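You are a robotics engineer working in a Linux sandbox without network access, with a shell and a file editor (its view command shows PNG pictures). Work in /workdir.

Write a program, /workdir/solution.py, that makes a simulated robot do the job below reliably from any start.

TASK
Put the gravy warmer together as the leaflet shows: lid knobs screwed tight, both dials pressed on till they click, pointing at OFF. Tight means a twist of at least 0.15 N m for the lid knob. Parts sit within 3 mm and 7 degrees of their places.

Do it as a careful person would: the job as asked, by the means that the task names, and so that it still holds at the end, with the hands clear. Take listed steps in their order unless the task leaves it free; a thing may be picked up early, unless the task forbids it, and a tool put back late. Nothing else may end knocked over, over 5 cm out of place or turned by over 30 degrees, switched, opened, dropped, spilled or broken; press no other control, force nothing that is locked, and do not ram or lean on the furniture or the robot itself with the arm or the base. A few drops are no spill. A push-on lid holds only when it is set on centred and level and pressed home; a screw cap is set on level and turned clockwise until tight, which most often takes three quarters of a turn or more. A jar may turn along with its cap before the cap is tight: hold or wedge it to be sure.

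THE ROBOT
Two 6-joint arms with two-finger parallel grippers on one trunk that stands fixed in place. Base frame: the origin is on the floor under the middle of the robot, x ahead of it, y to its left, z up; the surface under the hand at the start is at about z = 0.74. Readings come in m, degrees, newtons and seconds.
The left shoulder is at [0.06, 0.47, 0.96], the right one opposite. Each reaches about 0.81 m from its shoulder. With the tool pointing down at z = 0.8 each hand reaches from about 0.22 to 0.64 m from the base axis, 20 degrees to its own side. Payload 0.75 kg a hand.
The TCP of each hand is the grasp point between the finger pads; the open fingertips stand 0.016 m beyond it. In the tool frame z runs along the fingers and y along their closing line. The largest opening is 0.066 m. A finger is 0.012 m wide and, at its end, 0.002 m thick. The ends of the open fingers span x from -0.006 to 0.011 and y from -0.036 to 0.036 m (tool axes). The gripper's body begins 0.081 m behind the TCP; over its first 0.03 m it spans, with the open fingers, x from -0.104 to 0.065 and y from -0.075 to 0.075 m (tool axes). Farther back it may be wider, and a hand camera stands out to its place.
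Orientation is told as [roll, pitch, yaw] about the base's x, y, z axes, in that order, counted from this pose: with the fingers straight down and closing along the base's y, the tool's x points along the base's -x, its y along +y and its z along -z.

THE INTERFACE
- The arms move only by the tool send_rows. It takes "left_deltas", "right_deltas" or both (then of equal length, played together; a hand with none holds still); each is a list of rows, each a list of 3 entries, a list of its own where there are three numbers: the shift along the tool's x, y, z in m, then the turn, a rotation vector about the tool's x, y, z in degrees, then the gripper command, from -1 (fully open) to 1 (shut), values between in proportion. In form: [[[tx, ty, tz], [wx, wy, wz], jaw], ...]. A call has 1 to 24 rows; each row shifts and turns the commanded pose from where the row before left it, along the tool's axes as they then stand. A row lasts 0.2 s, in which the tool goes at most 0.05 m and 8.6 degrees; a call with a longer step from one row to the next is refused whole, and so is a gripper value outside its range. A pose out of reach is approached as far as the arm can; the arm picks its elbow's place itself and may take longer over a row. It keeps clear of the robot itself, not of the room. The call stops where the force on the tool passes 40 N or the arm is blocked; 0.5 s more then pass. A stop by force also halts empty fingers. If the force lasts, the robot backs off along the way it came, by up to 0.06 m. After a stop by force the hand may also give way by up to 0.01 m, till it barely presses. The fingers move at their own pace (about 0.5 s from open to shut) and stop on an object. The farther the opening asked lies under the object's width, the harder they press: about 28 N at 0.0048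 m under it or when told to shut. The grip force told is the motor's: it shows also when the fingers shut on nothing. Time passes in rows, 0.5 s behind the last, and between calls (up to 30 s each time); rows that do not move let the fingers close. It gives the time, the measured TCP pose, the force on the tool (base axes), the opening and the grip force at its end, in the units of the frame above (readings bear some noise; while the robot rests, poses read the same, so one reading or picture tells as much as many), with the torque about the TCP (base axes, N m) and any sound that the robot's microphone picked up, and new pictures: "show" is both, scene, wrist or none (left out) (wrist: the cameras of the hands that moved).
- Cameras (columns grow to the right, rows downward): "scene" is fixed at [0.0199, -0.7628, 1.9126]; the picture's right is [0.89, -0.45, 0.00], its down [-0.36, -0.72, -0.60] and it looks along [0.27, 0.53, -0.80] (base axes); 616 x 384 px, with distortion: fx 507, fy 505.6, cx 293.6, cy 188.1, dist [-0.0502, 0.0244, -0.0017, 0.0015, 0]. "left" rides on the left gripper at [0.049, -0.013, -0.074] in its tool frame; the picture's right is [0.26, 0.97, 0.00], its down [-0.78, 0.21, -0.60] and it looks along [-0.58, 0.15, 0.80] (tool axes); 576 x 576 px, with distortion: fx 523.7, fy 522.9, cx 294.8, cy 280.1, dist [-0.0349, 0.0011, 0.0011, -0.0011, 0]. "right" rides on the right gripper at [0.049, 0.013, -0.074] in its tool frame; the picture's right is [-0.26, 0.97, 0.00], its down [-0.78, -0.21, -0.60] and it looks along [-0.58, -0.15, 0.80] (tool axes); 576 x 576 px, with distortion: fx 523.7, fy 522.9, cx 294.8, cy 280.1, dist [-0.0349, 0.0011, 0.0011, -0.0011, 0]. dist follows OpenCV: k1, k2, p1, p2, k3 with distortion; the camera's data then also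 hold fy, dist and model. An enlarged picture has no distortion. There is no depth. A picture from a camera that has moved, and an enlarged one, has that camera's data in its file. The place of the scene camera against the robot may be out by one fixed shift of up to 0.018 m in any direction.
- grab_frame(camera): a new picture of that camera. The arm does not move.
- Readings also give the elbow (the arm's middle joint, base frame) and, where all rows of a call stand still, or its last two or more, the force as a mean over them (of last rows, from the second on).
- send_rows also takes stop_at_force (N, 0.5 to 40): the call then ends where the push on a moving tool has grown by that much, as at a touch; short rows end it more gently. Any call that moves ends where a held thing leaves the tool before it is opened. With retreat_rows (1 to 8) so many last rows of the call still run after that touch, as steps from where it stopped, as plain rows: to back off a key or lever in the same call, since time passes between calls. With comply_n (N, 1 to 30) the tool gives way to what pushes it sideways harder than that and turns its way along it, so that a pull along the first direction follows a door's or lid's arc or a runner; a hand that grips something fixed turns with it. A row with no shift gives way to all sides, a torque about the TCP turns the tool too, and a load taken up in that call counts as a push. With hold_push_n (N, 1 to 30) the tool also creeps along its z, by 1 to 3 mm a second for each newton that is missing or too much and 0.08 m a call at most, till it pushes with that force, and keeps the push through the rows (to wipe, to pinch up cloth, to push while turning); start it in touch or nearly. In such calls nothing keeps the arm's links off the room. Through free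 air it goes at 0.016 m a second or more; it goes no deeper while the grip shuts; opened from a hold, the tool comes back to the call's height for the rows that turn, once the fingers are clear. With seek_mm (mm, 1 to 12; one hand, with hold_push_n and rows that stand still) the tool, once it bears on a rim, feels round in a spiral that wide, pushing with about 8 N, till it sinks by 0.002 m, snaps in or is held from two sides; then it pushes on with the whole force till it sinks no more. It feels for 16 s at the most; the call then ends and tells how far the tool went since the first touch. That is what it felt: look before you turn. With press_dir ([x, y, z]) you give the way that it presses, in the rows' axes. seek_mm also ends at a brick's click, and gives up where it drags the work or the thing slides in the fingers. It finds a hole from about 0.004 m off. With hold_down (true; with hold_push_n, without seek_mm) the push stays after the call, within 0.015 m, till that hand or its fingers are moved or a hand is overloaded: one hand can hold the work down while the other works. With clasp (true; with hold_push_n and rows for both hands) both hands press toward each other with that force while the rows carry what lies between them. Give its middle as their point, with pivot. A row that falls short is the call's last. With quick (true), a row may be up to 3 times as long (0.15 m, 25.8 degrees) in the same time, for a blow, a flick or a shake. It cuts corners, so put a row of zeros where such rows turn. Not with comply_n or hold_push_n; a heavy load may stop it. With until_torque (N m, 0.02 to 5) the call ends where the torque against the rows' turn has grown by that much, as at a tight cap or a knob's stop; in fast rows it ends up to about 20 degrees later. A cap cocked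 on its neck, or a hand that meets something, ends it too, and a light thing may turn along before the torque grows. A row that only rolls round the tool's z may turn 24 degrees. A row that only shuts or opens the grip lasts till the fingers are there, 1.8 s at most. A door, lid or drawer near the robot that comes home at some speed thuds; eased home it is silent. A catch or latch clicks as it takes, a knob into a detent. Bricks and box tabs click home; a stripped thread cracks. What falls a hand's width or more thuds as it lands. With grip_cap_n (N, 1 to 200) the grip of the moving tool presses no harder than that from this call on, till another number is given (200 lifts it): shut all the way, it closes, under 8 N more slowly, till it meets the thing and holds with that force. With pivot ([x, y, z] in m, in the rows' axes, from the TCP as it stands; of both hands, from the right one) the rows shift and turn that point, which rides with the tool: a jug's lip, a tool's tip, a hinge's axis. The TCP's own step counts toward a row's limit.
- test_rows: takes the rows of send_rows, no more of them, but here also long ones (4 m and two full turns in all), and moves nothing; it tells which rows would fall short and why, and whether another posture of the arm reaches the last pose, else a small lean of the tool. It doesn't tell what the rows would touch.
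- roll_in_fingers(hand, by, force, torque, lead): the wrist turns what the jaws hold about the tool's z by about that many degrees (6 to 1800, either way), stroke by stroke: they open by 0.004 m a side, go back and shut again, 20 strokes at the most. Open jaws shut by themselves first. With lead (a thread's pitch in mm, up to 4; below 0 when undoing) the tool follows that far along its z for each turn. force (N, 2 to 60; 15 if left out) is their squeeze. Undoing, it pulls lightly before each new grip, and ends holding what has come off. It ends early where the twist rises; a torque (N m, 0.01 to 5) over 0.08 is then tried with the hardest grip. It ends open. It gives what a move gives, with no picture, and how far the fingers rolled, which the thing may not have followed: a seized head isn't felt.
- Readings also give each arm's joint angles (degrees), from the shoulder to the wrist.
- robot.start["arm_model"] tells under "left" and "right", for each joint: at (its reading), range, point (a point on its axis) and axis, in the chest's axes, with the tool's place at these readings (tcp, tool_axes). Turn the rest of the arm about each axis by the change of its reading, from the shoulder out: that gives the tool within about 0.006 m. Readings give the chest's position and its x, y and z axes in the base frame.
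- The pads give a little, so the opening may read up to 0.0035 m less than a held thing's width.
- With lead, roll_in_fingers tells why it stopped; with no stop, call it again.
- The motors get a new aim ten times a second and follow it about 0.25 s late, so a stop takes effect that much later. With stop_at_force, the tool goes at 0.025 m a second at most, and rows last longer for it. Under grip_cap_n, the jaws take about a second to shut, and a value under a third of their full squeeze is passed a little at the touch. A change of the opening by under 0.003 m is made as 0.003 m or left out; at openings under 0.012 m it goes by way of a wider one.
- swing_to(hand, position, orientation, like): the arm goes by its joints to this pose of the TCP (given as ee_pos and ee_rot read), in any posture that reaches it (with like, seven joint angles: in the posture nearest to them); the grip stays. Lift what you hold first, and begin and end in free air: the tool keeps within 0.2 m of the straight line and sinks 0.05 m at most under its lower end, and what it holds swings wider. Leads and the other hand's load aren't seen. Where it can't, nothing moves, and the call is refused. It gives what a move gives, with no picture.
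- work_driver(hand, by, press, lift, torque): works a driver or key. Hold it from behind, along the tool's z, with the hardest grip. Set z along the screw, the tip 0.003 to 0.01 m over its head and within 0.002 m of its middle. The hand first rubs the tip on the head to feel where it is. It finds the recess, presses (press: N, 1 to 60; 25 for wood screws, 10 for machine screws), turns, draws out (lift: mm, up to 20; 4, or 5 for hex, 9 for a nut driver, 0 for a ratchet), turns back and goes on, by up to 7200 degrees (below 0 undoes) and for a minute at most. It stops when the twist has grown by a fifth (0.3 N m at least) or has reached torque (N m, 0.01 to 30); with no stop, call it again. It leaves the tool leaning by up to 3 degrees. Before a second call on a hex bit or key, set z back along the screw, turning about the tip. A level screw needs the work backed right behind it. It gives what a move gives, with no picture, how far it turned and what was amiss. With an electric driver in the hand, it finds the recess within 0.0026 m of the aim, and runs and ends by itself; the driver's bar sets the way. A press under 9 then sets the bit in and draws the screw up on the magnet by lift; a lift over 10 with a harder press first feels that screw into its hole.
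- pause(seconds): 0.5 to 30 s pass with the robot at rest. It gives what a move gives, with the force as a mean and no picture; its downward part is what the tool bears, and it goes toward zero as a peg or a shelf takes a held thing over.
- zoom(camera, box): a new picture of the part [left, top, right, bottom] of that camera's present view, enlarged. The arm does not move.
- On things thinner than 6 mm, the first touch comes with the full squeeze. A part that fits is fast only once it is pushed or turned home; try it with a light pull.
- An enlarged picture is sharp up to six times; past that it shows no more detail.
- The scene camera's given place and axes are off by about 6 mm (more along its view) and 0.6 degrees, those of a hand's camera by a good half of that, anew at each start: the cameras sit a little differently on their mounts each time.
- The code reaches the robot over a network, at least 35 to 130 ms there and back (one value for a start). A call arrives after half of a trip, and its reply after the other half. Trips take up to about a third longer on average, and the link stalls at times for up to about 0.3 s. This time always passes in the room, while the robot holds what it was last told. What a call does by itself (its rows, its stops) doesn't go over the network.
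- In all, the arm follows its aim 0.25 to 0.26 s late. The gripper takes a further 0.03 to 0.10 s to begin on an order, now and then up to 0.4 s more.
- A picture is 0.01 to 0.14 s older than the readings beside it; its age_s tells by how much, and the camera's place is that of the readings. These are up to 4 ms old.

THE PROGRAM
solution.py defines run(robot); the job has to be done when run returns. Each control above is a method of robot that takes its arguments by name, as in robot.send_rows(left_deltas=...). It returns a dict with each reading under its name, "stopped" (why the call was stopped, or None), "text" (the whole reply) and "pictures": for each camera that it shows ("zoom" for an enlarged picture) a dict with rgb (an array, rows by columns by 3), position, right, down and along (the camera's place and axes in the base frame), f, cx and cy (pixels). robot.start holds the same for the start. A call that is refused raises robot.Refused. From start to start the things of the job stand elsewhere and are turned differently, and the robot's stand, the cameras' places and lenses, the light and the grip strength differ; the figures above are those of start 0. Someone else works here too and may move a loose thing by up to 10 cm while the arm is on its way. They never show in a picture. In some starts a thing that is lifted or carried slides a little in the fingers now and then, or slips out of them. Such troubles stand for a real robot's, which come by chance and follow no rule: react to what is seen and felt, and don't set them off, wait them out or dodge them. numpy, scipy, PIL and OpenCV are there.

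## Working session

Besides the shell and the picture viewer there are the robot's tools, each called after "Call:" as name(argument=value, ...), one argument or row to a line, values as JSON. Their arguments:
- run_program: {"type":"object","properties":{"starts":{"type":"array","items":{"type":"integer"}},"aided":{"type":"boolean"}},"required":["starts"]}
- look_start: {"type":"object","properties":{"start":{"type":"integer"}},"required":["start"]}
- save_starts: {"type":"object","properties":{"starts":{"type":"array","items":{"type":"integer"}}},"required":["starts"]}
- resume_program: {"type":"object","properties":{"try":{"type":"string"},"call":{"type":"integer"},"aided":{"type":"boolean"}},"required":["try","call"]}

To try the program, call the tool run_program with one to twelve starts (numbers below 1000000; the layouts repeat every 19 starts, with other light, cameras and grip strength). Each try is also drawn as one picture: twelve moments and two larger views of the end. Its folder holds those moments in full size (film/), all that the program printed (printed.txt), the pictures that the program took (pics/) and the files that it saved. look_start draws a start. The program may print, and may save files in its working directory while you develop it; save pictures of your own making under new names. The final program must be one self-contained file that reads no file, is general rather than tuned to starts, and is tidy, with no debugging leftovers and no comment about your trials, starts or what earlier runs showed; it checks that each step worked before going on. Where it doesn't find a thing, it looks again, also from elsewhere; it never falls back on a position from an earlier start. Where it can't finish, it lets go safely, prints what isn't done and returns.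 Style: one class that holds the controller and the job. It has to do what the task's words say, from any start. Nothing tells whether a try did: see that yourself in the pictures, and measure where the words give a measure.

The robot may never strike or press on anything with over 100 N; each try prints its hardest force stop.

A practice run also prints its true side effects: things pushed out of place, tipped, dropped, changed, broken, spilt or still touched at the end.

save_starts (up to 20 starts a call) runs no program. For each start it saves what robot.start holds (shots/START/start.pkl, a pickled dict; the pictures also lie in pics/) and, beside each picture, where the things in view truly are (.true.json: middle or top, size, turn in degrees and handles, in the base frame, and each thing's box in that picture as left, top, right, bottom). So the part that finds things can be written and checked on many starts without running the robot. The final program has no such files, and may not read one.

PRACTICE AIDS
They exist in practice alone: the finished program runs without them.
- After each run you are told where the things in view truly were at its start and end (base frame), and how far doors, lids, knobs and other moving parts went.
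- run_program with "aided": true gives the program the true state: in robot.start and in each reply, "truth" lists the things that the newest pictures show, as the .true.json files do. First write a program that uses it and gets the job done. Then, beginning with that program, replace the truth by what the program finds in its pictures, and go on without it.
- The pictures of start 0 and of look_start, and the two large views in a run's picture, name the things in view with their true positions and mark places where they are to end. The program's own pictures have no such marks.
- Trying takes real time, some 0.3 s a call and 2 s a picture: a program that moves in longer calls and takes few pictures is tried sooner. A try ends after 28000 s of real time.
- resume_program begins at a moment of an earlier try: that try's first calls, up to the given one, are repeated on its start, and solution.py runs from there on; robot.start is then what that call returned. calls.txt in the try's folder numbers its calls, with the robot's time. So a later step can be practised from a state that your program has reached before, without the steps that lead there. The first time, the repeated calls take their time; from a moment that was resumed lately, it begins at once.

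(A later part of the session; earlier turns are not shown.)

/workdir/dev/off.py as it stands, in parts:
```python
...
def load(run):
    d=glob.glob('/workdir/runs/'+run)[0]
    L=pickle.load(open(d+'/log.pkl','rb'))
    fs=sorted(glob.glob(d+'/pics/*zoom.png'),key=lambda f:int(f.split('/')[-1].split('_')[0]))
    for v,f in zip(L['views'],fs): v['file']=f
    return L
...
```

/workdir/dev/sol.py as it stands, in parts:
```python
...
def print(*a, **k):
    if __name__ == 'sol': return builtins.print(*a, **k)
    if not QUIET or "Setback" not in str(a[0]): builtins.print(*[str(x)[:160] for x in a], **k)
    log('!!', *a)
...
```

```bash
cd /workdir && cat src/g_job.py src/z_run.py; cat dev/main.py; cat dev/lg; dev/lg 167 815 982 150 | tail -70
```

```text
    # ------------------------------------------------------------ turning and pressing

    def stance(self, part):
        """The arm and the hold that turn a standing part farthest in one stroke, and the spins between which they can."""
        ways, choices = holds(part)[0], []
        for arm in self.arms:
            costs = self.grasps(arm, part, shift(*part.pose[:3, 3]), ways, lifted=False)[1]
            for count in range(3, STROKE // 10 + 2):
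                worst = ndimage.maximum_filter1d(costs, count, mode='wrap', origin=-(count // 2))
                way, low = np.unravel_index(worst.argmin(), worst.shape)
                stance = Record(arm=arm, hold=ways[way], low=10.0 * low, high=10.0 * (low + count - 1))
                choices.append((worst.min() + 30 / (count - 1), stance))
        cost, stance = min(choices, key=lambda choice: choice[0])
        if cost > 35:
            raise Setback(f'no arm can turn the {part.kind}')
        return stance

    @staticmethod
    def spun(part, stance, spin):
        return shift(*part.pose[:3, 3]) @ turn(z=spin) @ inverse(stance.hold)

    def orbit(self, part, stance, start, end, push=0.0, drift=(0, 0)):
        """Swings the hand about a part's axis from one spin to another; returns the twist that it then feels."""
        arm, rows = stance.arm, abs(end - start) / (4.5 if push else 7.0)
        level = shift(z=(self.tool(arm) - self.spun(part, stance, start))[2, 3] if push else 0)
        tools = [shift(*share * np.r_[drift, -0.15 * push]) @ level @ self.spun(part, stance, start + (end - start) * share)
                 for share in np.r_[0, eased(rows)]]
        self.follow(arm, self.readings_for(arm, tools), push)
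        return arm.torque[2] + np.cross((self.tool(arm) - part.pose)[:3, 3] / 1000, arm.force)[2]

    def regrip(self, part, stance, spin):
        """Centres the open fingers on a part and shuts them."""
        self.settle(stance.arm, self.track(stance.arm, part, self.spun(part, stance, spin)), within=(1.2, 1.8))
        self.close_on(stance.arm, part)

    def off_error(self, pose):
        """How far a dial at this pose has to turn to point at OFF."""
        return wrap(self.state[27] - heading(pose[:3, 0]))

    def point_at_off(self, dial):
        stance = self.stance(dial)
        arm, middle = stance.arm, (stance.low + stance.high) / 2
        self.reach_round(arm, dial, self.spun(dial, stance, middle))
        spin = middle
        for _ in range(10):
            if abs(self.off_error(dial.pose)) < 2.0:
                break
            half = np.clip(self.off_error(dial.pose) / 2, stance.low - middle, stance.high - middle)
            self.orbit(dial, stance, spin, middle - half)
            self.regrip(dial, stance, middle - half)
            spin = middle + half
            self.orbit(dial, stance, middle - half, spin, push=0.5)
            dial.pose = dial.pose @ turn(z=2 * half)
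            self.set_jaws(arm, KINDS['dial'].width + SLACK)
            self.measure(arm, dial, NEAR)
        self.let_go(arm)
        return arm

    def press_home(self, dial):
        """Presses on a dial with the fingertips, harder and harder until it clicks."""
        ways = np.array(list(product(range(0, 360, 15), LEANS)))
        tips = FINGERTIPS + np.outer(np.sign(ways[:, 1]), [5, 0, 0])
        top = apply(dial.pose, UP * KINDS['dial'].shape.height)
        tools = np.array([hand_pose(*way, top) @ shift(*-tip) for way, tip in zip(ways, tips)])
        costs = np.array([self.pose_costs(arm, tools, 12.0, 5.0, self.lying(dial)) for arm in self.arms])
        which, way = np.unravel_index((costs + (ways[:, 1] / 30) ** 2).argmin(), costs.shape)
        arm, tool = self.arms[which], tools[way]
        self.approach(arm, backed(tool))
        tool = self.track(arm, dial, tool)
        self.set_jaws(arm, 12.0)
        self.glide(arm, shift(z=14) @ tool)
        self.glide(arm, shift(z=5) @ tool, 5)
        self.settle(arm, shift(z=4) @ tool)
        self.glide(arm, tool, 3, push=1.5)
        self.sounds = []
        for push in (8, 14, 19, 24, 28, 32, 35):
            self.follow(arm, [arm.q] * 3, push)
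            dial.fast = any('snap' in sound or 'click' in sound for sound in self.sounds)
            if dial.fast or norm(arm.force) > 35:
                break
        self.set_jaws(arm, 12.0)
        self.glide(arm, shift(z=15) @ tool, 8)
        self.let_go(arm)
        if not dial.fast:
            raise Setback('the dial did not click')
        return arm

    def set_dial(self, dial):
        """Turns a dial that is on its shaft to OFF and presses it home."""
        if abs(self.off_error(dial.pose)) > (5 if dial.fast else 2.5):
            self.verify(self.point_at_off(dial), dial)
        if abs(self.off_error(dial.pose)) < 4 and not dial.fast:
            self.verify(self.press_home(dial), dial)
        if abs(self.off_error(dial.pose)) > 5 or not dial.fast:
            raise Setback('the dial does not point at OFF')

    def start_thread(self, arm):
        """Turns the knob that has just been set on its stud as far as the present grip allows."""
        knob, arm.load = arm.load, None
        axis = Record(pose=shift(*knob.pose[:3, 3]))
        stance = Record(arm=arm, hold=inverse(self.tool(arm)) @ axis.pose)
        costs = self.grasps(arm, knob, axis.pose, stance.hold[None], lifted=False)[1][0]
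        steps = np.cumprod(costs[:-13:-1] < costs[0] + 3).sum()
        knob.stance, knob.twists = None, []
        self.orbit(axis, stance, 0, -10 * steps, push=5.0)

    @staticmethod
    def firm_strokes(knob):
        """How many strokes in a row have met a tight knob's twist, counted beyond that of the first, free strokes."""
        return int(np.cumprod([felt - np.median(knob.twists[:5]) > TIGHT for felt in knob.twists[::-1]]).sum())

    def offsets(self, station):
        """How far the crock and the lid stand from the middle of their well."""
        return [(apply(self.fitted(kind, station).pose, UP * height) - apply(self.warmer(), WELLS[station]))[:2]
                for kind, height in (('crock', 72), ('lid', 6))]

    def wind(self, knob):
        """Turns a knob clockwise for some strokes, each of which also steers the lid toward its middle.

        The hand bears down meanwhile, which keeps the lid from turning along until the twist is well past tight.
        """
        stance, (crock, lid) = knob.stance, self.offsets(knob.station)
        arm, spin = stance.arm, stance.high
        self.reach_round(arm, knob, self.spun(knob, stance, spin))
        home, habit = knob.pose[:2, 3] + crock / 2 - lid, np.zeros(2)
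        for stroke in range(12):
            firm, overdue = self.firm_strokes(knob), len(knob.twists) * (stance.high - stance.low) > 1900
            if stroke and (firm >= 3 or stroke >= 9 and not firm):
                break
            start = min(stance.high, stance.low + 70) if firm or overdue else stance.high
            if stroke:
                self.orbit(knob, stance, spin, start)
            self.regrip(knob, stance, start)
            miss = np.clip(home - knob.pose[:2, 3], -2, 2)
            habit = np.clip(habit + 0.4 * miss, -1.5, 1.5)
            spin, push = stance.low, 14.0 if firm or overdue else 10.0
            knob.twists.append(self.orbit(knob, stance, start, spin, push, miss + habit))
            self.set_jaws(arm, KINDS['knob'].width + SLACK)
        self.let_go(arm)

    def screw_down(self, knob):
        """Winds a knob on until it sits on its collar and has held against three firm twists; then centres the lid."""
        stance = knob.stance = knob.stance or self.stance(knob)
        while not knob.fast and (len(knob.twists) - 6) * (stance.high - stance.low) < 2800:
            self.wind(knob)
            self.verify(stance.arm, knob)
            gap = (knob.pose - self.fitted('collar', knob.station).pose)[2, 3] - KINDS['collar'].shape.height
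            knob.fast = self.firm_strokes(knob) >= 3 and gap < 1.2
        for limit in (1.6, 1.8, 2.0, 2.2):
            crock, lid = self.offsets(knob.station)
            if max(norm(crock) - 0.4, norm(lid), norm(lid - crock)) > limit:
                self.centre(knob)
                self.verify(stance.arm, knob)

    def centre(self, knob):
        """Slides a lid by its knob to the middle of the well, after nudging the crock there if that stands off."""
        stance, (crock, lid) = knob.stance, self.offsets(knob.station)
        arm, spin = stance.arm, (stance.low + stance.high) / 2
        self.reach_round(arm, knob, self.spun(knob, stance, spin))
        well = knob.pose[:2, 3] - lid
        for goal in [well - 2 * unit(crock), well] if norm(crock) > 1.7 else [well + crock / 2]:
            for _ in range(3):
                if norm(goal - knob.pose[:2, 3]) > 0.8:
                    self.regrip(knob, stance, spin)
                    self.measure(arm, knob, NEAR)
                    miss = np.clip(goal - knob.pose[:2, 3], -6, 6)
                    self.settle(arm, shift(*miss + 0.4 * unit(miss)) @ self.tool(arm), within=(0.7, 2.5))
                    self.set_jaws(arm, KINDS['knob'].width + SLACK)
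                    self.measure(arm, knob, NEAR)
        self.let_go(arm)

    # ------------------------------------------------------------ the job

    def fitted(self, kind, station):
        return next((part for part in self.parts if part.kind == kind and part.station == station), None)

    def pile(self, part):
        """A part and those that belong under it, lowest first."""
        return self.pile(self.fitted(KINDS[part.kind].base, part.station)) + [part] if part else []

    def seat(self, kind, station):
        """The pose in which a part belongs: over its shaft, in its well, in its crock or on its lid's stud."""
        seat = self.warmer() @ shift(*(SHAFTS if kind == 'dial' else WELLS)[station] + UP * KINDS[kind].seat)
        guide = KINDS[kind].base and self.fitted('crock' if kind == 'lid' else 'lid', station)
        if guide and self.seated(guide):
            seat[:2, 3] = apply(guide.pose, UP * (seat - guide.pose)[2, 3])[:2]
        return seat

    def seated(self, part):
        """Whether a part is down in its well or crock, or on its shaft or stud."""
        if part.pose is None:
            return False
        kind, (x, y, z) = KINDS[part.kind], (part.pose - self.seat(part.kind, part.station))[:3, 3]
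        low, high = -kind.sinks - 4, 3.5 - kind.sinks * (part.kind == 'crock')
        return np.hypot(x, y) < 7 and low < z < high and tilt(part.pose) < min(6.5, 150 / kind.shape.radius)

    def inspect(self, arm, station, part):
        """Sees where the warmer stands now and then, if one is given, how a part and those under it sit."""
        self.doubt[24:, 24:] += variances(1.5, 1.5, 0.05, 0.5)
        dial = part is not None and part.kind == 'dial'
        for aside, lean in ((0, 0), (40, 15), (-40, 15), (0, -20)):
            self.check_warmer(arm, SHAFTS[station] if dial else (SHAFTS[station] + 2 * WELLS[station]) / 3 + 30 * UP,
                              220 if dial else 270, aside, lean)
            unseen = [layer for layer in self.pile(part) if not self.measure(arm, layer, NEAR, FAR)]
            if not unseen and (not dial or part.pointer_seen):
                return
        for layer in unseen:
            self.examine(arm, layer)

    def verify(self, arm, part):
        self.inspect(arm, part.station, part)
        if not self.seated(part):
            raise Setback(f'the {part.kind} does not sit right')

    def install(self, part):
        """Puts one part in its place, unless it is there already, and makes it fast; first what has come off under it."""
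        for layer in self.pile(part)[:-1]:
            if not self.seated(layer):
                self.search(layer)
                self.install(layer)
        if self.on_warmer(part.pose):
            self.inspect(self.nearer_arm(middle_of(part)), part.station, part)
        if not self.seated(part):
            part.fast = False
            arm = self.bring(part)
            if part.kind == 'knob':
                self.start_thread(arm)
            self.let_go(arm)
            if part.kind == 'crock':
                part.pose = self.seat('crock', part.station) @ shift(z=-KINDS['crock'].sinks)
            self.verify(arm, part)
        if part.kind == 'dial':
            self.set_dial(part)
        if part.kind == 'knob':
            self.screw_down(part)

    def persist(self, step, part=None):
        """Does a step; after a setback it frees the hands, finds what is missing and tries again another way."""
        self.snags = []
        for attempt in range(8):
            try:
                if attempt or any(arm.load for arm in self.arms):
                    self.recover()
                if part is None:
                    return step()
                self.search(part)
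                return step(part)
            except (Setback, np.linalg.LinAlgError) as setback:
                print(f'Setback: {setback}.')
                self.snags += [self.tool(arm) for arm in self.arms if not arm.parked]

    def allot(self, kind):
        """Gives the two parts of a kind their stations, the easier way round; returns them, the harder one first."""
        parts = [part for part in self.parts if part.kind == kind]
        for part in parts:
            self.persist(self.search, part)
        orders = [(0, 1)] if kind == 'crock' else [(0, 1), (1, 0)]
        costs = np.array([[0 if part.pose is None else self.route(part, self.seat(kind, station))[0]
                           for part, station in zip(parts, order)] for order in orders])
        best = np.minimum(costs, 99).sum(1).argmin()
        for part, station in zip(parts, orders[best]):
            part.station = station
        return parts if costs[best, 0] > costs[best, 1] else parts[::-1]

    def unfinished(self):
        """What is not as the leaflet shows it."""
        for kind, station in product(KINDS, (0, 1)):
            part = self.fitted(kind, station)
            if not (part and self.seated(part)):
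                yield f'the {kind} on the {SIDES[station]} side is not in its place'
            elif kind in ('dial', 'knob') and not part.fast:
                yield f'the {kind} on the {SIDES[station]} side is loose'
            elif kind == 'dial' and abs(self.off_error(part.pose)) > 6:
                yield f'the dial on the {SIDES[station]} side does not point at OFF'

    def assemble(self):
        for part in self.lying():
            if KINDS[part.kind].base:
                self.persist(self.move_out, part)
        for kind in KINDS:
            for part in self.allot(kind):
                self.persist(self.install, part)
                if not self.seated(part):
                    return
        for part in self.parts:         # a last look at everything, which mends what later work has shifted
            if part.fast:
                self.persist(self.install, part)

    def retire(self):
        for arm in self.arms:
            self.park(arm)

    def run(self):
        self.persist(self.survey)
        if self.table:
            self.assemble()
        self.persist(self.recover)
        self.persist(self.retire)
        print('\n'.join(f'Not done: {what}.' for what in self.unfinished()) or 'The gravy warmer is put together.')


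def run(robot):
    WarmerAssembly(robot).run()
def run(robot):
    j = Dev(robot)
    try: j.run()
    except Exception: log(traceback.format_exc()); raise
    finally: j.save(); log('END', j.robot.n, j.robot.t)
#!/bin/bash
# lg start from to
f=$(ls -d /workdir/runs/*_start$1 | tail -1)/log.txt
awk -v a=${2:-0} -v b=${3:-99999} '{ if ($1 ~ /^[0-9]+$/) n=$1; if (n>=a && n<=b) print }' $f | sed -E 's/\[ +/[/g; s/ +\]/]/g; s/([^0-9 ]|\.[0-9]) +/\1 /g' | cut -c1-${4:-170}
871   route collar 1 cost 4.1 right lean -45 direct 0.2s
871   > inspect right lid0 t=1422
874    learn True 0.95/122 [-0.1 0.1 -0. 0.]
875    m crock 0.71/241  d [-0.1 -0. 0.3] tilt 0.3 w [-75.9 23. -51.7] T [-1.1 -2.5 -0.4] 0 -90.0
876    m lid 0.75/356  d [-0. 0. 0.2] tilt 0.1 w [-75.6 21.8 16.3] T [0.2 -1.7 -1.1] 0 126.0
876   > examine right collar0 t=1428
880    m collar 0.55/193  d [0. 0.1 0.3] tilt 38.7 [534.1 -194.7 751.] T [-2.1 -2.4 -2.9] 141 51.0
880   > pick right collar0 t=1434
887    m collar 0.54/215 FAIL d [0. 0. 0.] tilt 38.7 [534.1 -194.7 751.] T [-2.1 -2.4 -2.9] 141 51.0
!! Setback: the collar is not at the fingers.
887  > recover t=1446
892  > search collar0 t=1454
892  > install collar0 t=1454
892   route collar 1 cost 4.9 right lean 45 direct 0.1s
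892   > inspect right lid0 t=1454
896    learn True 0.95/119 [-0.1 -0.2 0. -0.]
897    m crock 0.73/241  d [0.3 0.2 0.] tilt 0.3 w [-76.1 22.6 -51.7] T [-1.2 -2.5 -0.4] 0 -90.0
898    m lid 0.75/357  d [0.2 0.1 0.1] tilt 0.1 w [-75.7 21.6 16.4] T [0.1 -1.5 -1.2] 0 126.0
898   > examine right collar0 t=1463
902    m collar 0.56/194  d [-0.1 -0.2 -0.1] tilt 38.7 [534. -194.9 750.9] T [-2. -2.2 -2.8] 141 51.0
902   > pick right collar0 t=1469
908    m collar 0.52/192  d [-0.3 0.5 0.4] tilt 38.9 [533.7 -194.5 751.2] T [-1.7 -2.7 -3.1] 141 51.0
910    m collar 0.45/184 FAIL d [0. 0. 0.] tilt 38.9 [533.7 -194.5 751.2] T [-1.7 -2.7 -3.1] 141 51.0
!! Setback: the collar is not at the fingers.
910  > recover t=1481
915  > search collar0 t=1488
915  > install collar0 t=1488
915   route collar 1 cost 5.1 right lean 50 direct 0.2s
915   > inspect right lid0 t=1488
918    learn True 0.95/119 [0.3 -0. 0. -0.]
919    m crock 0.72/241  d [-0.2 -0.1 -0.1] tilt 0.3 w [-75.9 22.8 -51.8] T [-1.2 -2.4 -0.3] 0 -90.0
920    m lid 0.74/359  d [-0. 0. -0.2] tilt 0.1 w [-75.7 21.6 16.1] T [-0.1 -1.5 -0.9] 0 126.0
920   > examine right collar0 t=1493
924    m collar 0.55/194  d [0.4 -0.6 -0.3] tilt 38.7 [534.1 -195. 750.9] T [-2.1 -2.1 -2.8] 141 51.0
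924   > pick right collar0 t=1499
930    m collar 0.54/190  d [-0.7 0.4 0.1] tilt 38.8 [533.4 -194.6 751.] T [-1.4 -2.6 -2.9] 141 51.0
932    m collar 0.46/182 FAIL d [0. 0. 0.] tilt 38.8 [533.4 -194.6 751.] T [-1.4 -2.6 -2.9] 141 51.0
!! Setback: the collar is not at the fingers.
932  > recover t=1510
937  > search collar0 t=1517
937  > install collar0 t=1517
937   route collar 1 cost 5.3 right lean -45 direct 0.1s
937   > inspect right lid0 t=1517
940    learn True 0.93/120 [-0.2 -0. -0. 0.1]
941    m crock 0.73/240  d [-0.1 -0. -0.1] tilt 0.3 w [-75.9 22.8 -51.9] T [-1. -2.4 -0.2] 0 -90.0
942    m lid 0.75/359  d [-0.2 -0.1 0.] tilt 0.2 w [-75.5 21.8 16.1] T [0.3 -1.5 -0.9] 0 126.0
942   > examine right collar0 t=1521
946    m collar 0.59/201  d [0.8 0.1 -0.2] tilt 38.7 [534.2 -194.4 750.7] T [-2.2 -2.7 -2.6] 141 51.0
946   > pick right collar0 t=1527
953    m collar 0.53/216 FAIL d [0. 0. 0.] tilt 38.7 [534.2 -194.4 750.7] T [-2.2 -2.7 -2.6] 141 51.0
!! Setback: the collar is not at the fingers.
953  > recover t=1538
958  > search collar0 t=1545
958  > install collar0 t=1545
958   route collar 1 cost 5.7 right lean -45 direct 0.2s
958   > inspect right lid0 t=1545
962    learn True 0.93/122 [-0. 0.2 0. 0.]
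963    m crock 0.69/240  d [0.2 -0. 0.5] tilt 0.3 w [-76.1 22.8 -51.5] T [-1.2 -2.6 -0.7] 0 -90.0
964    m lid 0.76/356  d [0.3 0.1 0.3] tilt 0.1 w [-75.8 21.6 16.4] T [0. -1.8 -1.2] 0 126.0
964   > examine right collar0 t=1554
968    m collar 0.59/201  d [-0.2 -0. -0.3] tilt 38.7 [534. -194.5 750.4] T [-2. -2.6 -2.3] 141 51.0
968   > pick right collar0 t=1559
975    m collar 0.57/214 FAIL d [0. 0. 0.] tilt 38.7 [534. -194.5 750.4] T [-2. -2.6 -2.3] 141 51.0
!! Setback: the collar is not at the fingers.
975  > recover t=1572
!! Not done: the collar on the red side is not in its place.
Not done: the collar on the cream side is not in its place.
Not done: the knob on the red side is not in its place.
Not done: the knob on the cream side is not in its place.
END 982 1585.8
```

```bash
cd /workdir && dev/lg 167 800 872 150 | tail -42; cat dev/show.py; ls runs/029_start167/pics | tail -5; cat dev/dbg.py | head -120
```

```text
800   > pick right collar0 t=1319
806    m collar 0.93/196  d [-0.8 -0.8 0.3] tilt 0.2 [563.7 -328.8 753.2] T [-1.7 -1.1 -1.2] 0 -150.0
808    m collar 0.97/190  d [0.1 -0.3 0.2] tilt 0.3 [563.9 -329.2 753.4] T [-1.9 -0.8 -1.4] 0 -150.0
808    settle 0 [0.2 -0.3 0.7] [0.2 -0.3 0.7]
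810    closed 26.2
812    m collar 0.99/147  d [0.1 -0.1 0.3] tilt 0.3 [564.4 -329. 778.8] T [-2.4 -0.9 -0.8] 0 -150.0
815   DROP collar [0.9 -45.] [-84.7 66.1 93.4]
!! Setback: forced drop.
818  > recover t=1349
825  > search collar0 t=1359
827   > notice right t=1362
829    identify [533. -190. 757.] ('collar', '0.62', array([533.4, -194. , 750.8]), 39)
829  > install collar0 t=1362
829   route collar 1 cost 2.6 right lean 50 direct 0.1s
829   > inspect right lid0 t=1362
832    learn True 0.95/122 [0. -0.1 0. 0.1]
833    m crock 0.69/242  d [0.3 0.5 -0.9] tilt 0.3 w [-76. 22.7 -51.7] T [-1.3 -2.4 -0.4] 0 -90.0
834    m lid 0.74/359  d [-0.3 0.1 -0.4] tilt 0.2 w [-75.8 21.6 16.] T [-0.2 -1.6 -0.8] 0 126.0
834   > examine right collar0 t=1372
838    m collar 0.55/193  d [0.6 -0.7 0.1] tilt 38.7 [534. -194.8 750.8] T [-2. -2.4 -2.7] 141 51.0
838   > pick right collar0 t=1377
844    m collar 0.56/190  d [-0.4 0.3 0.3] tilt 38.9 [533.7 -194.5 751.1] T [-1.7 -2.7 -3.] 141 51.0
846    m collar 0.43/182 FAIL d [0. 0. 0.] tilt 38.9 [533.7 -194.5 751.1] T [-1.7 -2.7 -3.] 141 51.0
!! Setback: the collar is not at the fingers.
846  > recover t=1389
851  > search collar0 t=1396
851  > install collar0 t=1396
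851   route collar 1 cost 3.6 right lean 55 direct 0.2s
851   > inspect right lid0 t=1396
854    learn True 0.94/119 [-0.1 0.1 -0. 0.]
855    m crock 0.70/242  d [-0. -0.2 -0.3] tilt 0.3 w [-76. 22.9 -52.] T [-1.2 -2.4 -0.1] 0 -90.0
856    m lid 0.75/359  d [-0.2 -0.2 0.] tilt 0.2 w [-75.6 21.8 16.1] T [0.1 -1.5 -0.9] 0 126.0
856   > examine right collar0 t=1400
860    m collar 0.54/194  d [0.4 -0.4 -0.4] tilt 38.7 [534.1 -194.8 750.7] T [-2.1 -2.3 -2.6] 141 51.0
860   > pick right collar0 t=1406
866    m collar 0.45/187 FAIL d [0. 0. 0.] tilt 38.7 [534.1 -194.8 750.7] T [-2.1 -2.3 -2.6] 141 51.0
!! Setback: the collar is not at the fingers.
866  > recover t=1415
871  > search collar0 t=1422
871  > install collar0 t=1422
871   route collar 1 cost 4.1 right lean -45 direct 0.2s
871   > inspect right lid0 t=1422
from off import *
def show(run,pick):
    L=load(run); ims=[]
    for d in L['views']:
        if pick(d):
            v=view_of(L,d,False); im=v.rgb[...,::-1].copy()
            im[cv2.morphologyEx(v.clear,cv2.MORPH_GRADIENT,np.ones((2,2)))>0]=(255,0,255)
            for name,pose,m,h,prior in d['fits']:
                if PRIOR: draw(v,prior,lambda e:outline(KINDS[name].shape,e),im,(255,128,0))
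                draw(v,pose,lambda e:outline(KINDS[name].shape,e),im)
            ims.append(label(im[::-1,::-1].copy(),'%d %s %s'%(d['n'],d['tag'].split('/')[-1],' '.join('%.2f'%f[2] for f in d['fits'])),30,1.1))
    return ims
PRIOR='P' in __import__('os').environ
if __name__=='__main__':
    ims=[]
    for r,e in zip(sys.argv[3::2],sys.argv[4::2]):
        r=sorted(glob.glob('/workdir/runs/*_start'+r))[-1].split('/')[-1] if r.isdigit() else r
        ims+=show(r,lambda d:eval(e,dict(n=d['n'],tag=d['tag'],d=d,k=d['fits'][0][0] if d['fits'] else '')))
    sheet(ims[:60],int(sys.argv[1]),int(sys.argv[2]))
987_zoom.png
993_zoom.json
993_zoom.png
995_zoom.json
995_zoom.png


import pickle, time, builtins, traceback
QUIET = False
np.set_printoptions(precision=1, suppress=True, linewidth=200)
def print(*a, **k):
    if __name__ == 'sol': return builtins.print(*a, **k)
    if not QUIET or "Setback" not in str(a[0]): builtins.print(*[str(x)[:160] for x in a], **k)
    log('!!', *a)
def log(*a):
    if __name__ == 'sol': return builtins.print(*a)
    with open('log.txt', 'a') as f: builtins.print(*a, file=f)
LAST = [None]; _fit_pose = fit_pose
def fit_pose(*a, **k):
    LAST[0] = _fit_pose(*a, **k); return LAST[0]
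class Spy:
    def __init__(s, robot):
        s.r = robot; s.start = robot.start; s.Refused = robot.Refused; s.n = 0; s.truth = robot.start.get('truth'); s.log = []; s.t = 0
    def __getattr__(s, name):
        def call(**kw):
            r = getattr(s.r, name)(**kw); s.n += 1; s.t = r.get('time', s.t)
            if r.get('truth') and name == 'zoom': s.truth = r['truth']
            s.log.append(dict(n=s.n, call=name, **{k: v for k, v in r.items() if k not in ('pictures', 'text') and (k != 'truth' or name == 'zoom')}))
            if r.get('heard'): log('   #%d HEARD' % s.n, r['heard'])
            if r.get('stopped'): log('   #%d STOPPED' % s.n, r['stopped'])
            return r
        return call
class Dev(WarmerAssembly):
    def __init__(s, robot):
        s.views = []; s.stack = [""]; s.snaps = []
        super().__init__(Spy(robot))
    def say(s, *a): log('%d' % s.robot.n + ' ' * len(s.stack), *a)
    def look(s, arm, *a, **k):
        v = super().look(arm, *a, **k); v.n = s.robot.n
        v.d = dict(n=v.n, arm=arm.name, q=v.q, pose=v.pose, tool=s.tool(arm), focal=v.focal, centre=v.centre, width=v.width, state=s.state.copy(), cmd=arm.command, tag='/'.join(s.stack[-2:]), fits=[], parts=[dict(vars(p)) for p in s.parts])
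        s.views.append(v.d)
        return v
    def true(s, kind, near):
        c = [t for t in s.robot.truth or [] if t['name'].endswith(kind)]
        t = min(c, key=lambda t: norm(np.array(t['centre']) * 1000 - near)) if c else None
        return t if t and norm(np.array(t['centre']) * 1000 - near) < 70 else None
    def fit_part(s, view, kind, pose, *a, **k):
        f = super().fit_part(view, kind, pose, *a, **k); s.last = f
        if s.stack[-1:] != ['identify']: view.d['fits'].append((kind, f.pose, f.match, f.hits, pose))
        return f
    def identify(s, view, kinds, spot, *a):
        s.stack.append('identify'); f = super().identify(view, kinds, spot, *a); s.stack.pop()
        s.say('identify', spot, f and (f.kind, '%.2f' % f.match, f.pose[:3, 3], round(tilt(f.pose))))
        if f: view.d['fits'].append((f.kind, f.pose, f.match, f.hits, f.pose))
        return f
    def measure(s, arm, part, *a):
        b = part.pose; m = middle_of(part); ok = super().measure(arm, part, *a); t = s.true(part.kind, m)
        s.say('m', part.kind, '%.2f/%d' % (s.last.match, s.last.count), '' if ok else 'FAIL', 'd', middle_of(part) - m, 'tilt %.1f' % tilt(part.pose),
              *(('w', (inverse(s.warmer()) @ part.pose)[:3, 3]) if s.on_warmer(part.pose) else (part.pose[:3, 3],)), 'off %.1f %s' % (s.off_error(part.pose), part.pointer_seen) if part.kind == 'dial' else '',
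              *(('T', np.array(t['centre']) * 1000 - middle_of(part), t['tilt'], t['yaw']) if t else ()))
        return ok
    def learn(s, predict, slack, view, model, *a, **k):
        b = s.state; ok = super().learn(predict, slack, view, model, *a, **k)
        s.say('learn', ok, '%.2f/%d' % (LAST[0].match, LAST[0].count), (s.state - b)[24:])
        return ok
    def settle(s, arm, pose, point=FINGERTIPS, *a, **k):
        n = s.robot.n; b = apply(s.tool(arm), point) - apply(pose, point); r = super().settle(arm, pose, point, *a, **k)
        s.say('settle', s.robot.n - n, b, apply(s.tool(arm), point) - apply(pose, point)); return r
    def glide(s, arm, pose, *a, **k):
        super().glide(arm, pose, *a, **k)
        if s.stack[-1] in ('place', 'press_home', 'put_down'): s.say('glide', apply(s.tool(arm), FINGERTIPS) - apply(pose, FINGERTIPS), 'F', arm.force.round(), 'e%d' % arm.q[2])
    def follow(s, arm, path, push=0.0):
        super().follow(arm, path, push)
        if push and s.stack[-1] == 'press_home': s.say('push', push, (inverse(s.warmer()) @ s.tool(arm) @ shift(*FINGERTIPS))[:3, 3], 'F', arm.force)
    def orbit(s, part, stance, start, end, push=0.0, drift=(0, 0)):
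        r = super().orbit(part, stance, start, end, push, drift); arm = stance.arm
        if push or end < start or arm.jaw > .9: s.say('orbit %d..%d push %.0f twist %.2f' % (start, end, push, r), apply(s.tool(arm), FINGERTIPS) - apply(s.spun(part, stance, end), FINGERTIPS), 'dr', np.array(drift), 'F', arm.force.round(), 'e%d' % arm.q[2])
        return r
    def base_offset(s, *a):
        s.stack.append('base'); r = super().base_offset(*a); s.stack.pop(); s.say('base', r, '%.2f/%d' % (LAST[0].match, LAST[0].count)); return r
    def route(s, part, seat):
        t = time.time(); r = super().route(part, seat)
        s.say('route', part.kind, part.index, 'cost %.1f' % r[0], r[1].name, 'lean %d' % round(np.degrees(np.arctan2(r[2][2, 0], -r[2][0, 0]))), 'direct' if r[3] is seat else ('via', r[3][:3, 3], round(tilt(r[3]))), '%.1fs' % (time.time() - t)); return r
    def stance(s, part):
        r = super().stance(part); s.say('stance', r.arm.name, 'lean %d' % round(np.degrees(np.arcsin(inverse(r.hold)[0, 2]))), r.low, r.high); return r
    def close_on(s, arm, part):
        try: super().close_on(arm, part)
        finally: s.say('closed %.1f' % arm.width)
    def take_over(s, arm):
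        n, b = s.robot.n, s.tool(arm); super().take_over(arm)
        d = (s.tool(arm) - b)[:3, 3]
        if n == s.robot.n or norm(d) > 1.5: s.say('sync', 'REFUSED' if n == s.robot.n else d)
    def offsets(s, st):
        r = super().offsets(st); s.say('offsets', *r); return r
    def snap(s):
        s.snaps.append((s.robot.n, pickle.dumps({k: v for k, v in vars(s).items() if k not in ('robot', 'views', 'snaps', 'table', 'last', 'stack')})))
    def save(s):
        pickle.dump(dict(views=s.views, log=s.robot.log, snaps=s.snaps, table=s.table, state=s.state, arms=s.arms, parts=s.parts, truth0=s.robot.start.get('truth')), open('log.pkl', 'wb'))
def _wrap(name):
    def f(s, *a, **k):
        if name == 'install': s.snap(); s.save()
        s.say('>', name, *[getattr(x, 'name', None) or getattr(x, 'kind', '') + str(getattr(x, 'station', '')) for x in a if isinstance(x, Record)], 't=%d' % s.robot.t)
        s.stack.append(name); n = len(s.stack)
        try: return getattr(WarmerAssembly, name)(s, *a, **k)
        finally: del s.stack[n - 1:]
    setattr(Dev, name, f)
for _n in 'survey notice search examine inspect install pick place recover point_at_off press_home screw_down start_thread centre find_warmer wind put_down second_sight'.split(): _wrap(_n)
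def resumed(robot, path, n):
    L = pickle.load(open(path, 'rb')); s = Dev.__new__(Dev)
    s.views = []; s.stack = [""]; s.snaps = []; s.robot = Spy(robot); s.table = L['table']; s.robot.n = n
    vars(s).update(pickle.loads(dict(L['snaps'])[n])); s.read(robot.start)
    return s
```

```bash
cd /workdir && python3 dev/show.py 3 400 167 "n in (828,829,838,844,846,860)" ; python3 - <<'E'
import pickle,sys
sys.path.insert(0,'dev')
from off import *
L=load('029_start167')
for e in L['log']:
    if e['n'] in (838,) and e.get('truth'):
        for t in e['truth']:
            if 'collar' in t['name']: print(t)
E
```

```text
{'name': 'knob collar', 'centre': [0.559, 0.403, 0.757], 'size': [0.027, 0.028, 0.01], 'yaw': -104.0, 'tilt': 0, 'foot_top_z': [0.752, 0.762]}
{'name': 'knob collar', 'centre': [0.532, -0.194, 0.752], 'size': [0.027, 0.028, 0.01], 'yaw': 51.0, 'tilt': 141, 'foot_top_z': [0.737, 0.768]}
```

View /workdir/v/a.png

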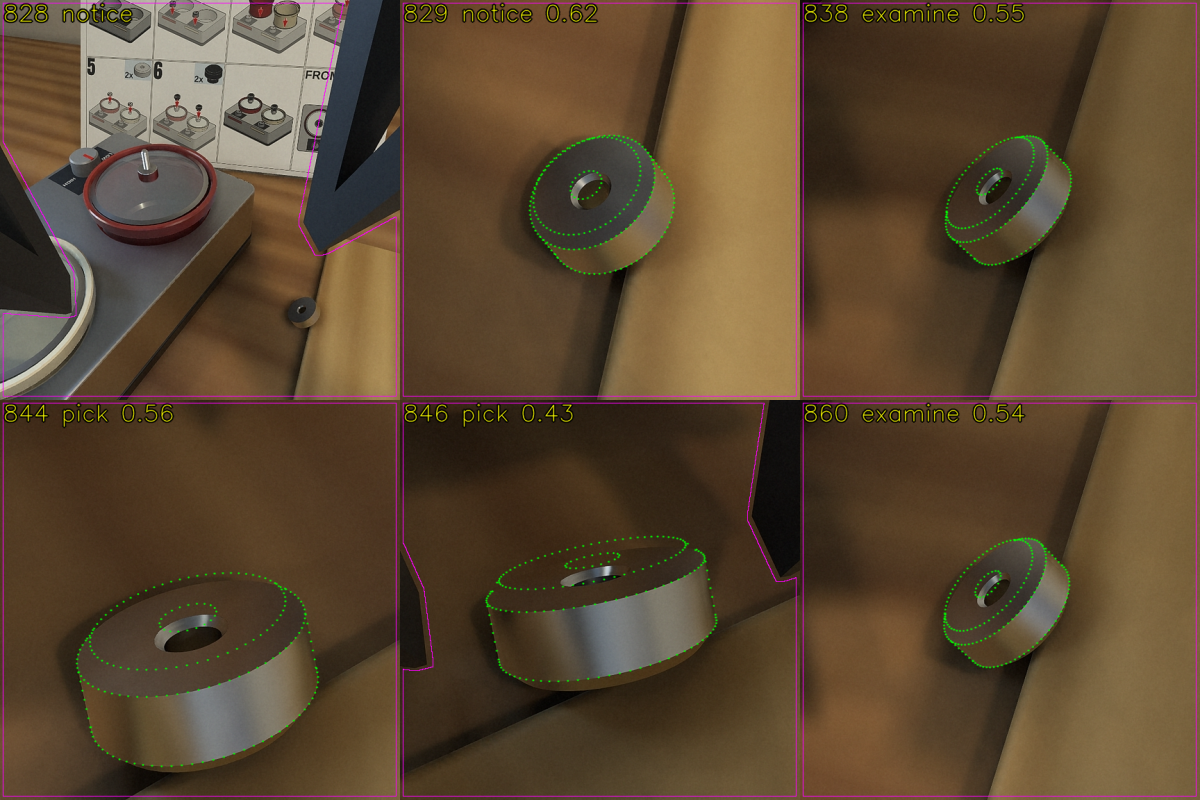

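```bash
cd /workdir && awk 'length>120 {print FILENAME":"FNR": "length": "$0}' src/*.py; cat dev/ed.py
```

```text
src/a_geometry.py:163: 121:     return max(norm(steps[:, :3], axis=1).sum() / 7.5, norm(steps[:, 3:], axis=1).sum() / 42, abs(end - start).max() / 9)
src/a_geometry.py:202: 121:     boxes = [list(product(*[np.linspace(low, high, (high - low) // 28 + 2) for low, high in box])) for box in HAND_BOXES]
src/b_vision.py:72: 127:     view.distance = np.array([cv2.convertScaleAbs(cv2.distanceTransform(np.uint8(~layer), cv2.DIST_L2, 3).clip(0, 85), alpha=3)
src/b_vision.py:114: 123:         close = np.where(view.clear[v, u] > 0, np.maximum(0, 1 - view.distance[bins, v, u] / np.float32(4.8 * blur)), 0.25)
src/c_things.py:27: 126:     'dial': Record(base=None, seat=2.0, sinks=1.5, entry=9, grip=(0, 8.5, 3.5), width=29.5, weight=0, match=0.62, shape=lathe(
src/c_things.py:29: 126:     'crock': Record(base=None, seat=-47.0, sinks=5, entry=51, grip=(52, 56, 0), width=10.0, weight=3, match=0.36, shape=lathe(
src/c_things.py:32: 127:     'lid': Record(base='crock', seat=16.0, sinks=0, entry=11, grip=(0, 29.5, 1.5), width=5.0, weight=1, match=0.5, shape=lathe(
src/c_things.py:35: 127:     'collar': Record(base='lid', seat=38.5, sinks=0, entry=19, grip=(0, 5, 2.5), width=26.5, weight=0, match=0.62, shape=lathe(
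src/c_things.py:37: 128:     'knob': Record(base='collar', seat=52.5, sinks=4, entry=5, grip=(0, 17, 1.5), width=32.3, weight=0, match=0.55, shape=lathe(
src/c_things.py:53: 123: WARMER_LOOKOUTS = ((-46, 380, 3, 1130), (-60, 380, 0, 1120), (-30, 400, 5, 1120), (-53, 300, 5, 1150), (-38, 330, 0, 1150))
src/d_motion.py:99: 121:             gaps[1] = np.maximum.reduce([gaps[1], np.minimum(inward + 16, up + 10), np.minimum(inward, up + WELL_DEPTH)])
src/d_motion.py:149: 123:                                           orientation=angles.tolist(), like=np.insert(command * arm.signs, 2, 0).tolist()))
src/d_motion.py:159: 125:             count = int(max(norm(whole[:3]) / 7.8, norm(whole[3:]) / 45.0, rise / shoulder_pace, abs(bend) / elbow_pace)) + 1
src/e_looking.py:24: 124:                           @ shift(*-apply(self.camera_mount(arm), ray * distance * scale)) for azimuth, tip, scale in ways])
src/e_looking.py:150: 122:         """Corrects a part's pose from where the camera is, searching wider while the fit is poor; False if it is gone."""
src/e_looking.py:155: 122:             fit = self.fit_part(view, part.kind, part.pose, leeway(part.pose, pivot, lean, stray, height), part, rounds=2)
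src/f_handling.py:25: 126:         spots = np.array([[x, y, z] for x in range(260, 680, 15) for y in range(-500, 501, 15) for z in (TABLE, BOARD, DECK)])
src/f_handling.py:214: 123:             stops = [shift(*spot) for spot in self.free_spots(part) if box_gap(*self.boxes()[0], spot) > 70] or [part.pose]
src/f_handling.py:232: 130:                 costs = [self.grasps(arm, part, stop, arm.hold[None])[1].min() + REGRASP * (stop is arm.origin) for stop in stops]
src/g_job.py:4: 122:         """The arm and the hold that turn a standing part farthest in one stroke, and the spins between which they can."""
src/g_job.py:26: 124:         tools = [shift(*share * np.r_[drift, -0.15 * push]) @ level @ self.spun(part, stance, start + (end - start) * share)
src/g_job.py:216: 122:         """Puts one part in its place, unless it is there already, and makes it fast; first what has come off under it."""
def sub(f,*pairs):
    f='/workdir/src/'+[x for x in __import__('os').listdir('/workdir/src') if x.startswith(f+'_')][0] if len(f)==1 else f
    s=open(f).read()
    for a,b in zip(pairs[::2],pairs[1::2]):
        assert s.count(a)==1,(f,a,s.count(a)); s=s.replace(a,b)
    open(f,'w').write(s)
def redef(f,name,text):
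    import re
    f='/workdir/src/'+[x for x in __import__('os').listdir('/workdir/src') if x.startswith(f+'_')][0]
    s=open(f).read(); m=re.search(r'^( *)def %s\('%name,s,re.M); n=len(m.group(1))
    e=re.compile(r'\n\n+(?= {0,%d}\S)|\n*\Z'%n).search(s,m.start())
    open(f,'w').write(s[:m.start()]+text.strip('\n')+s[e.start():] if text else s[:m.start()]+s[e.end():])
```

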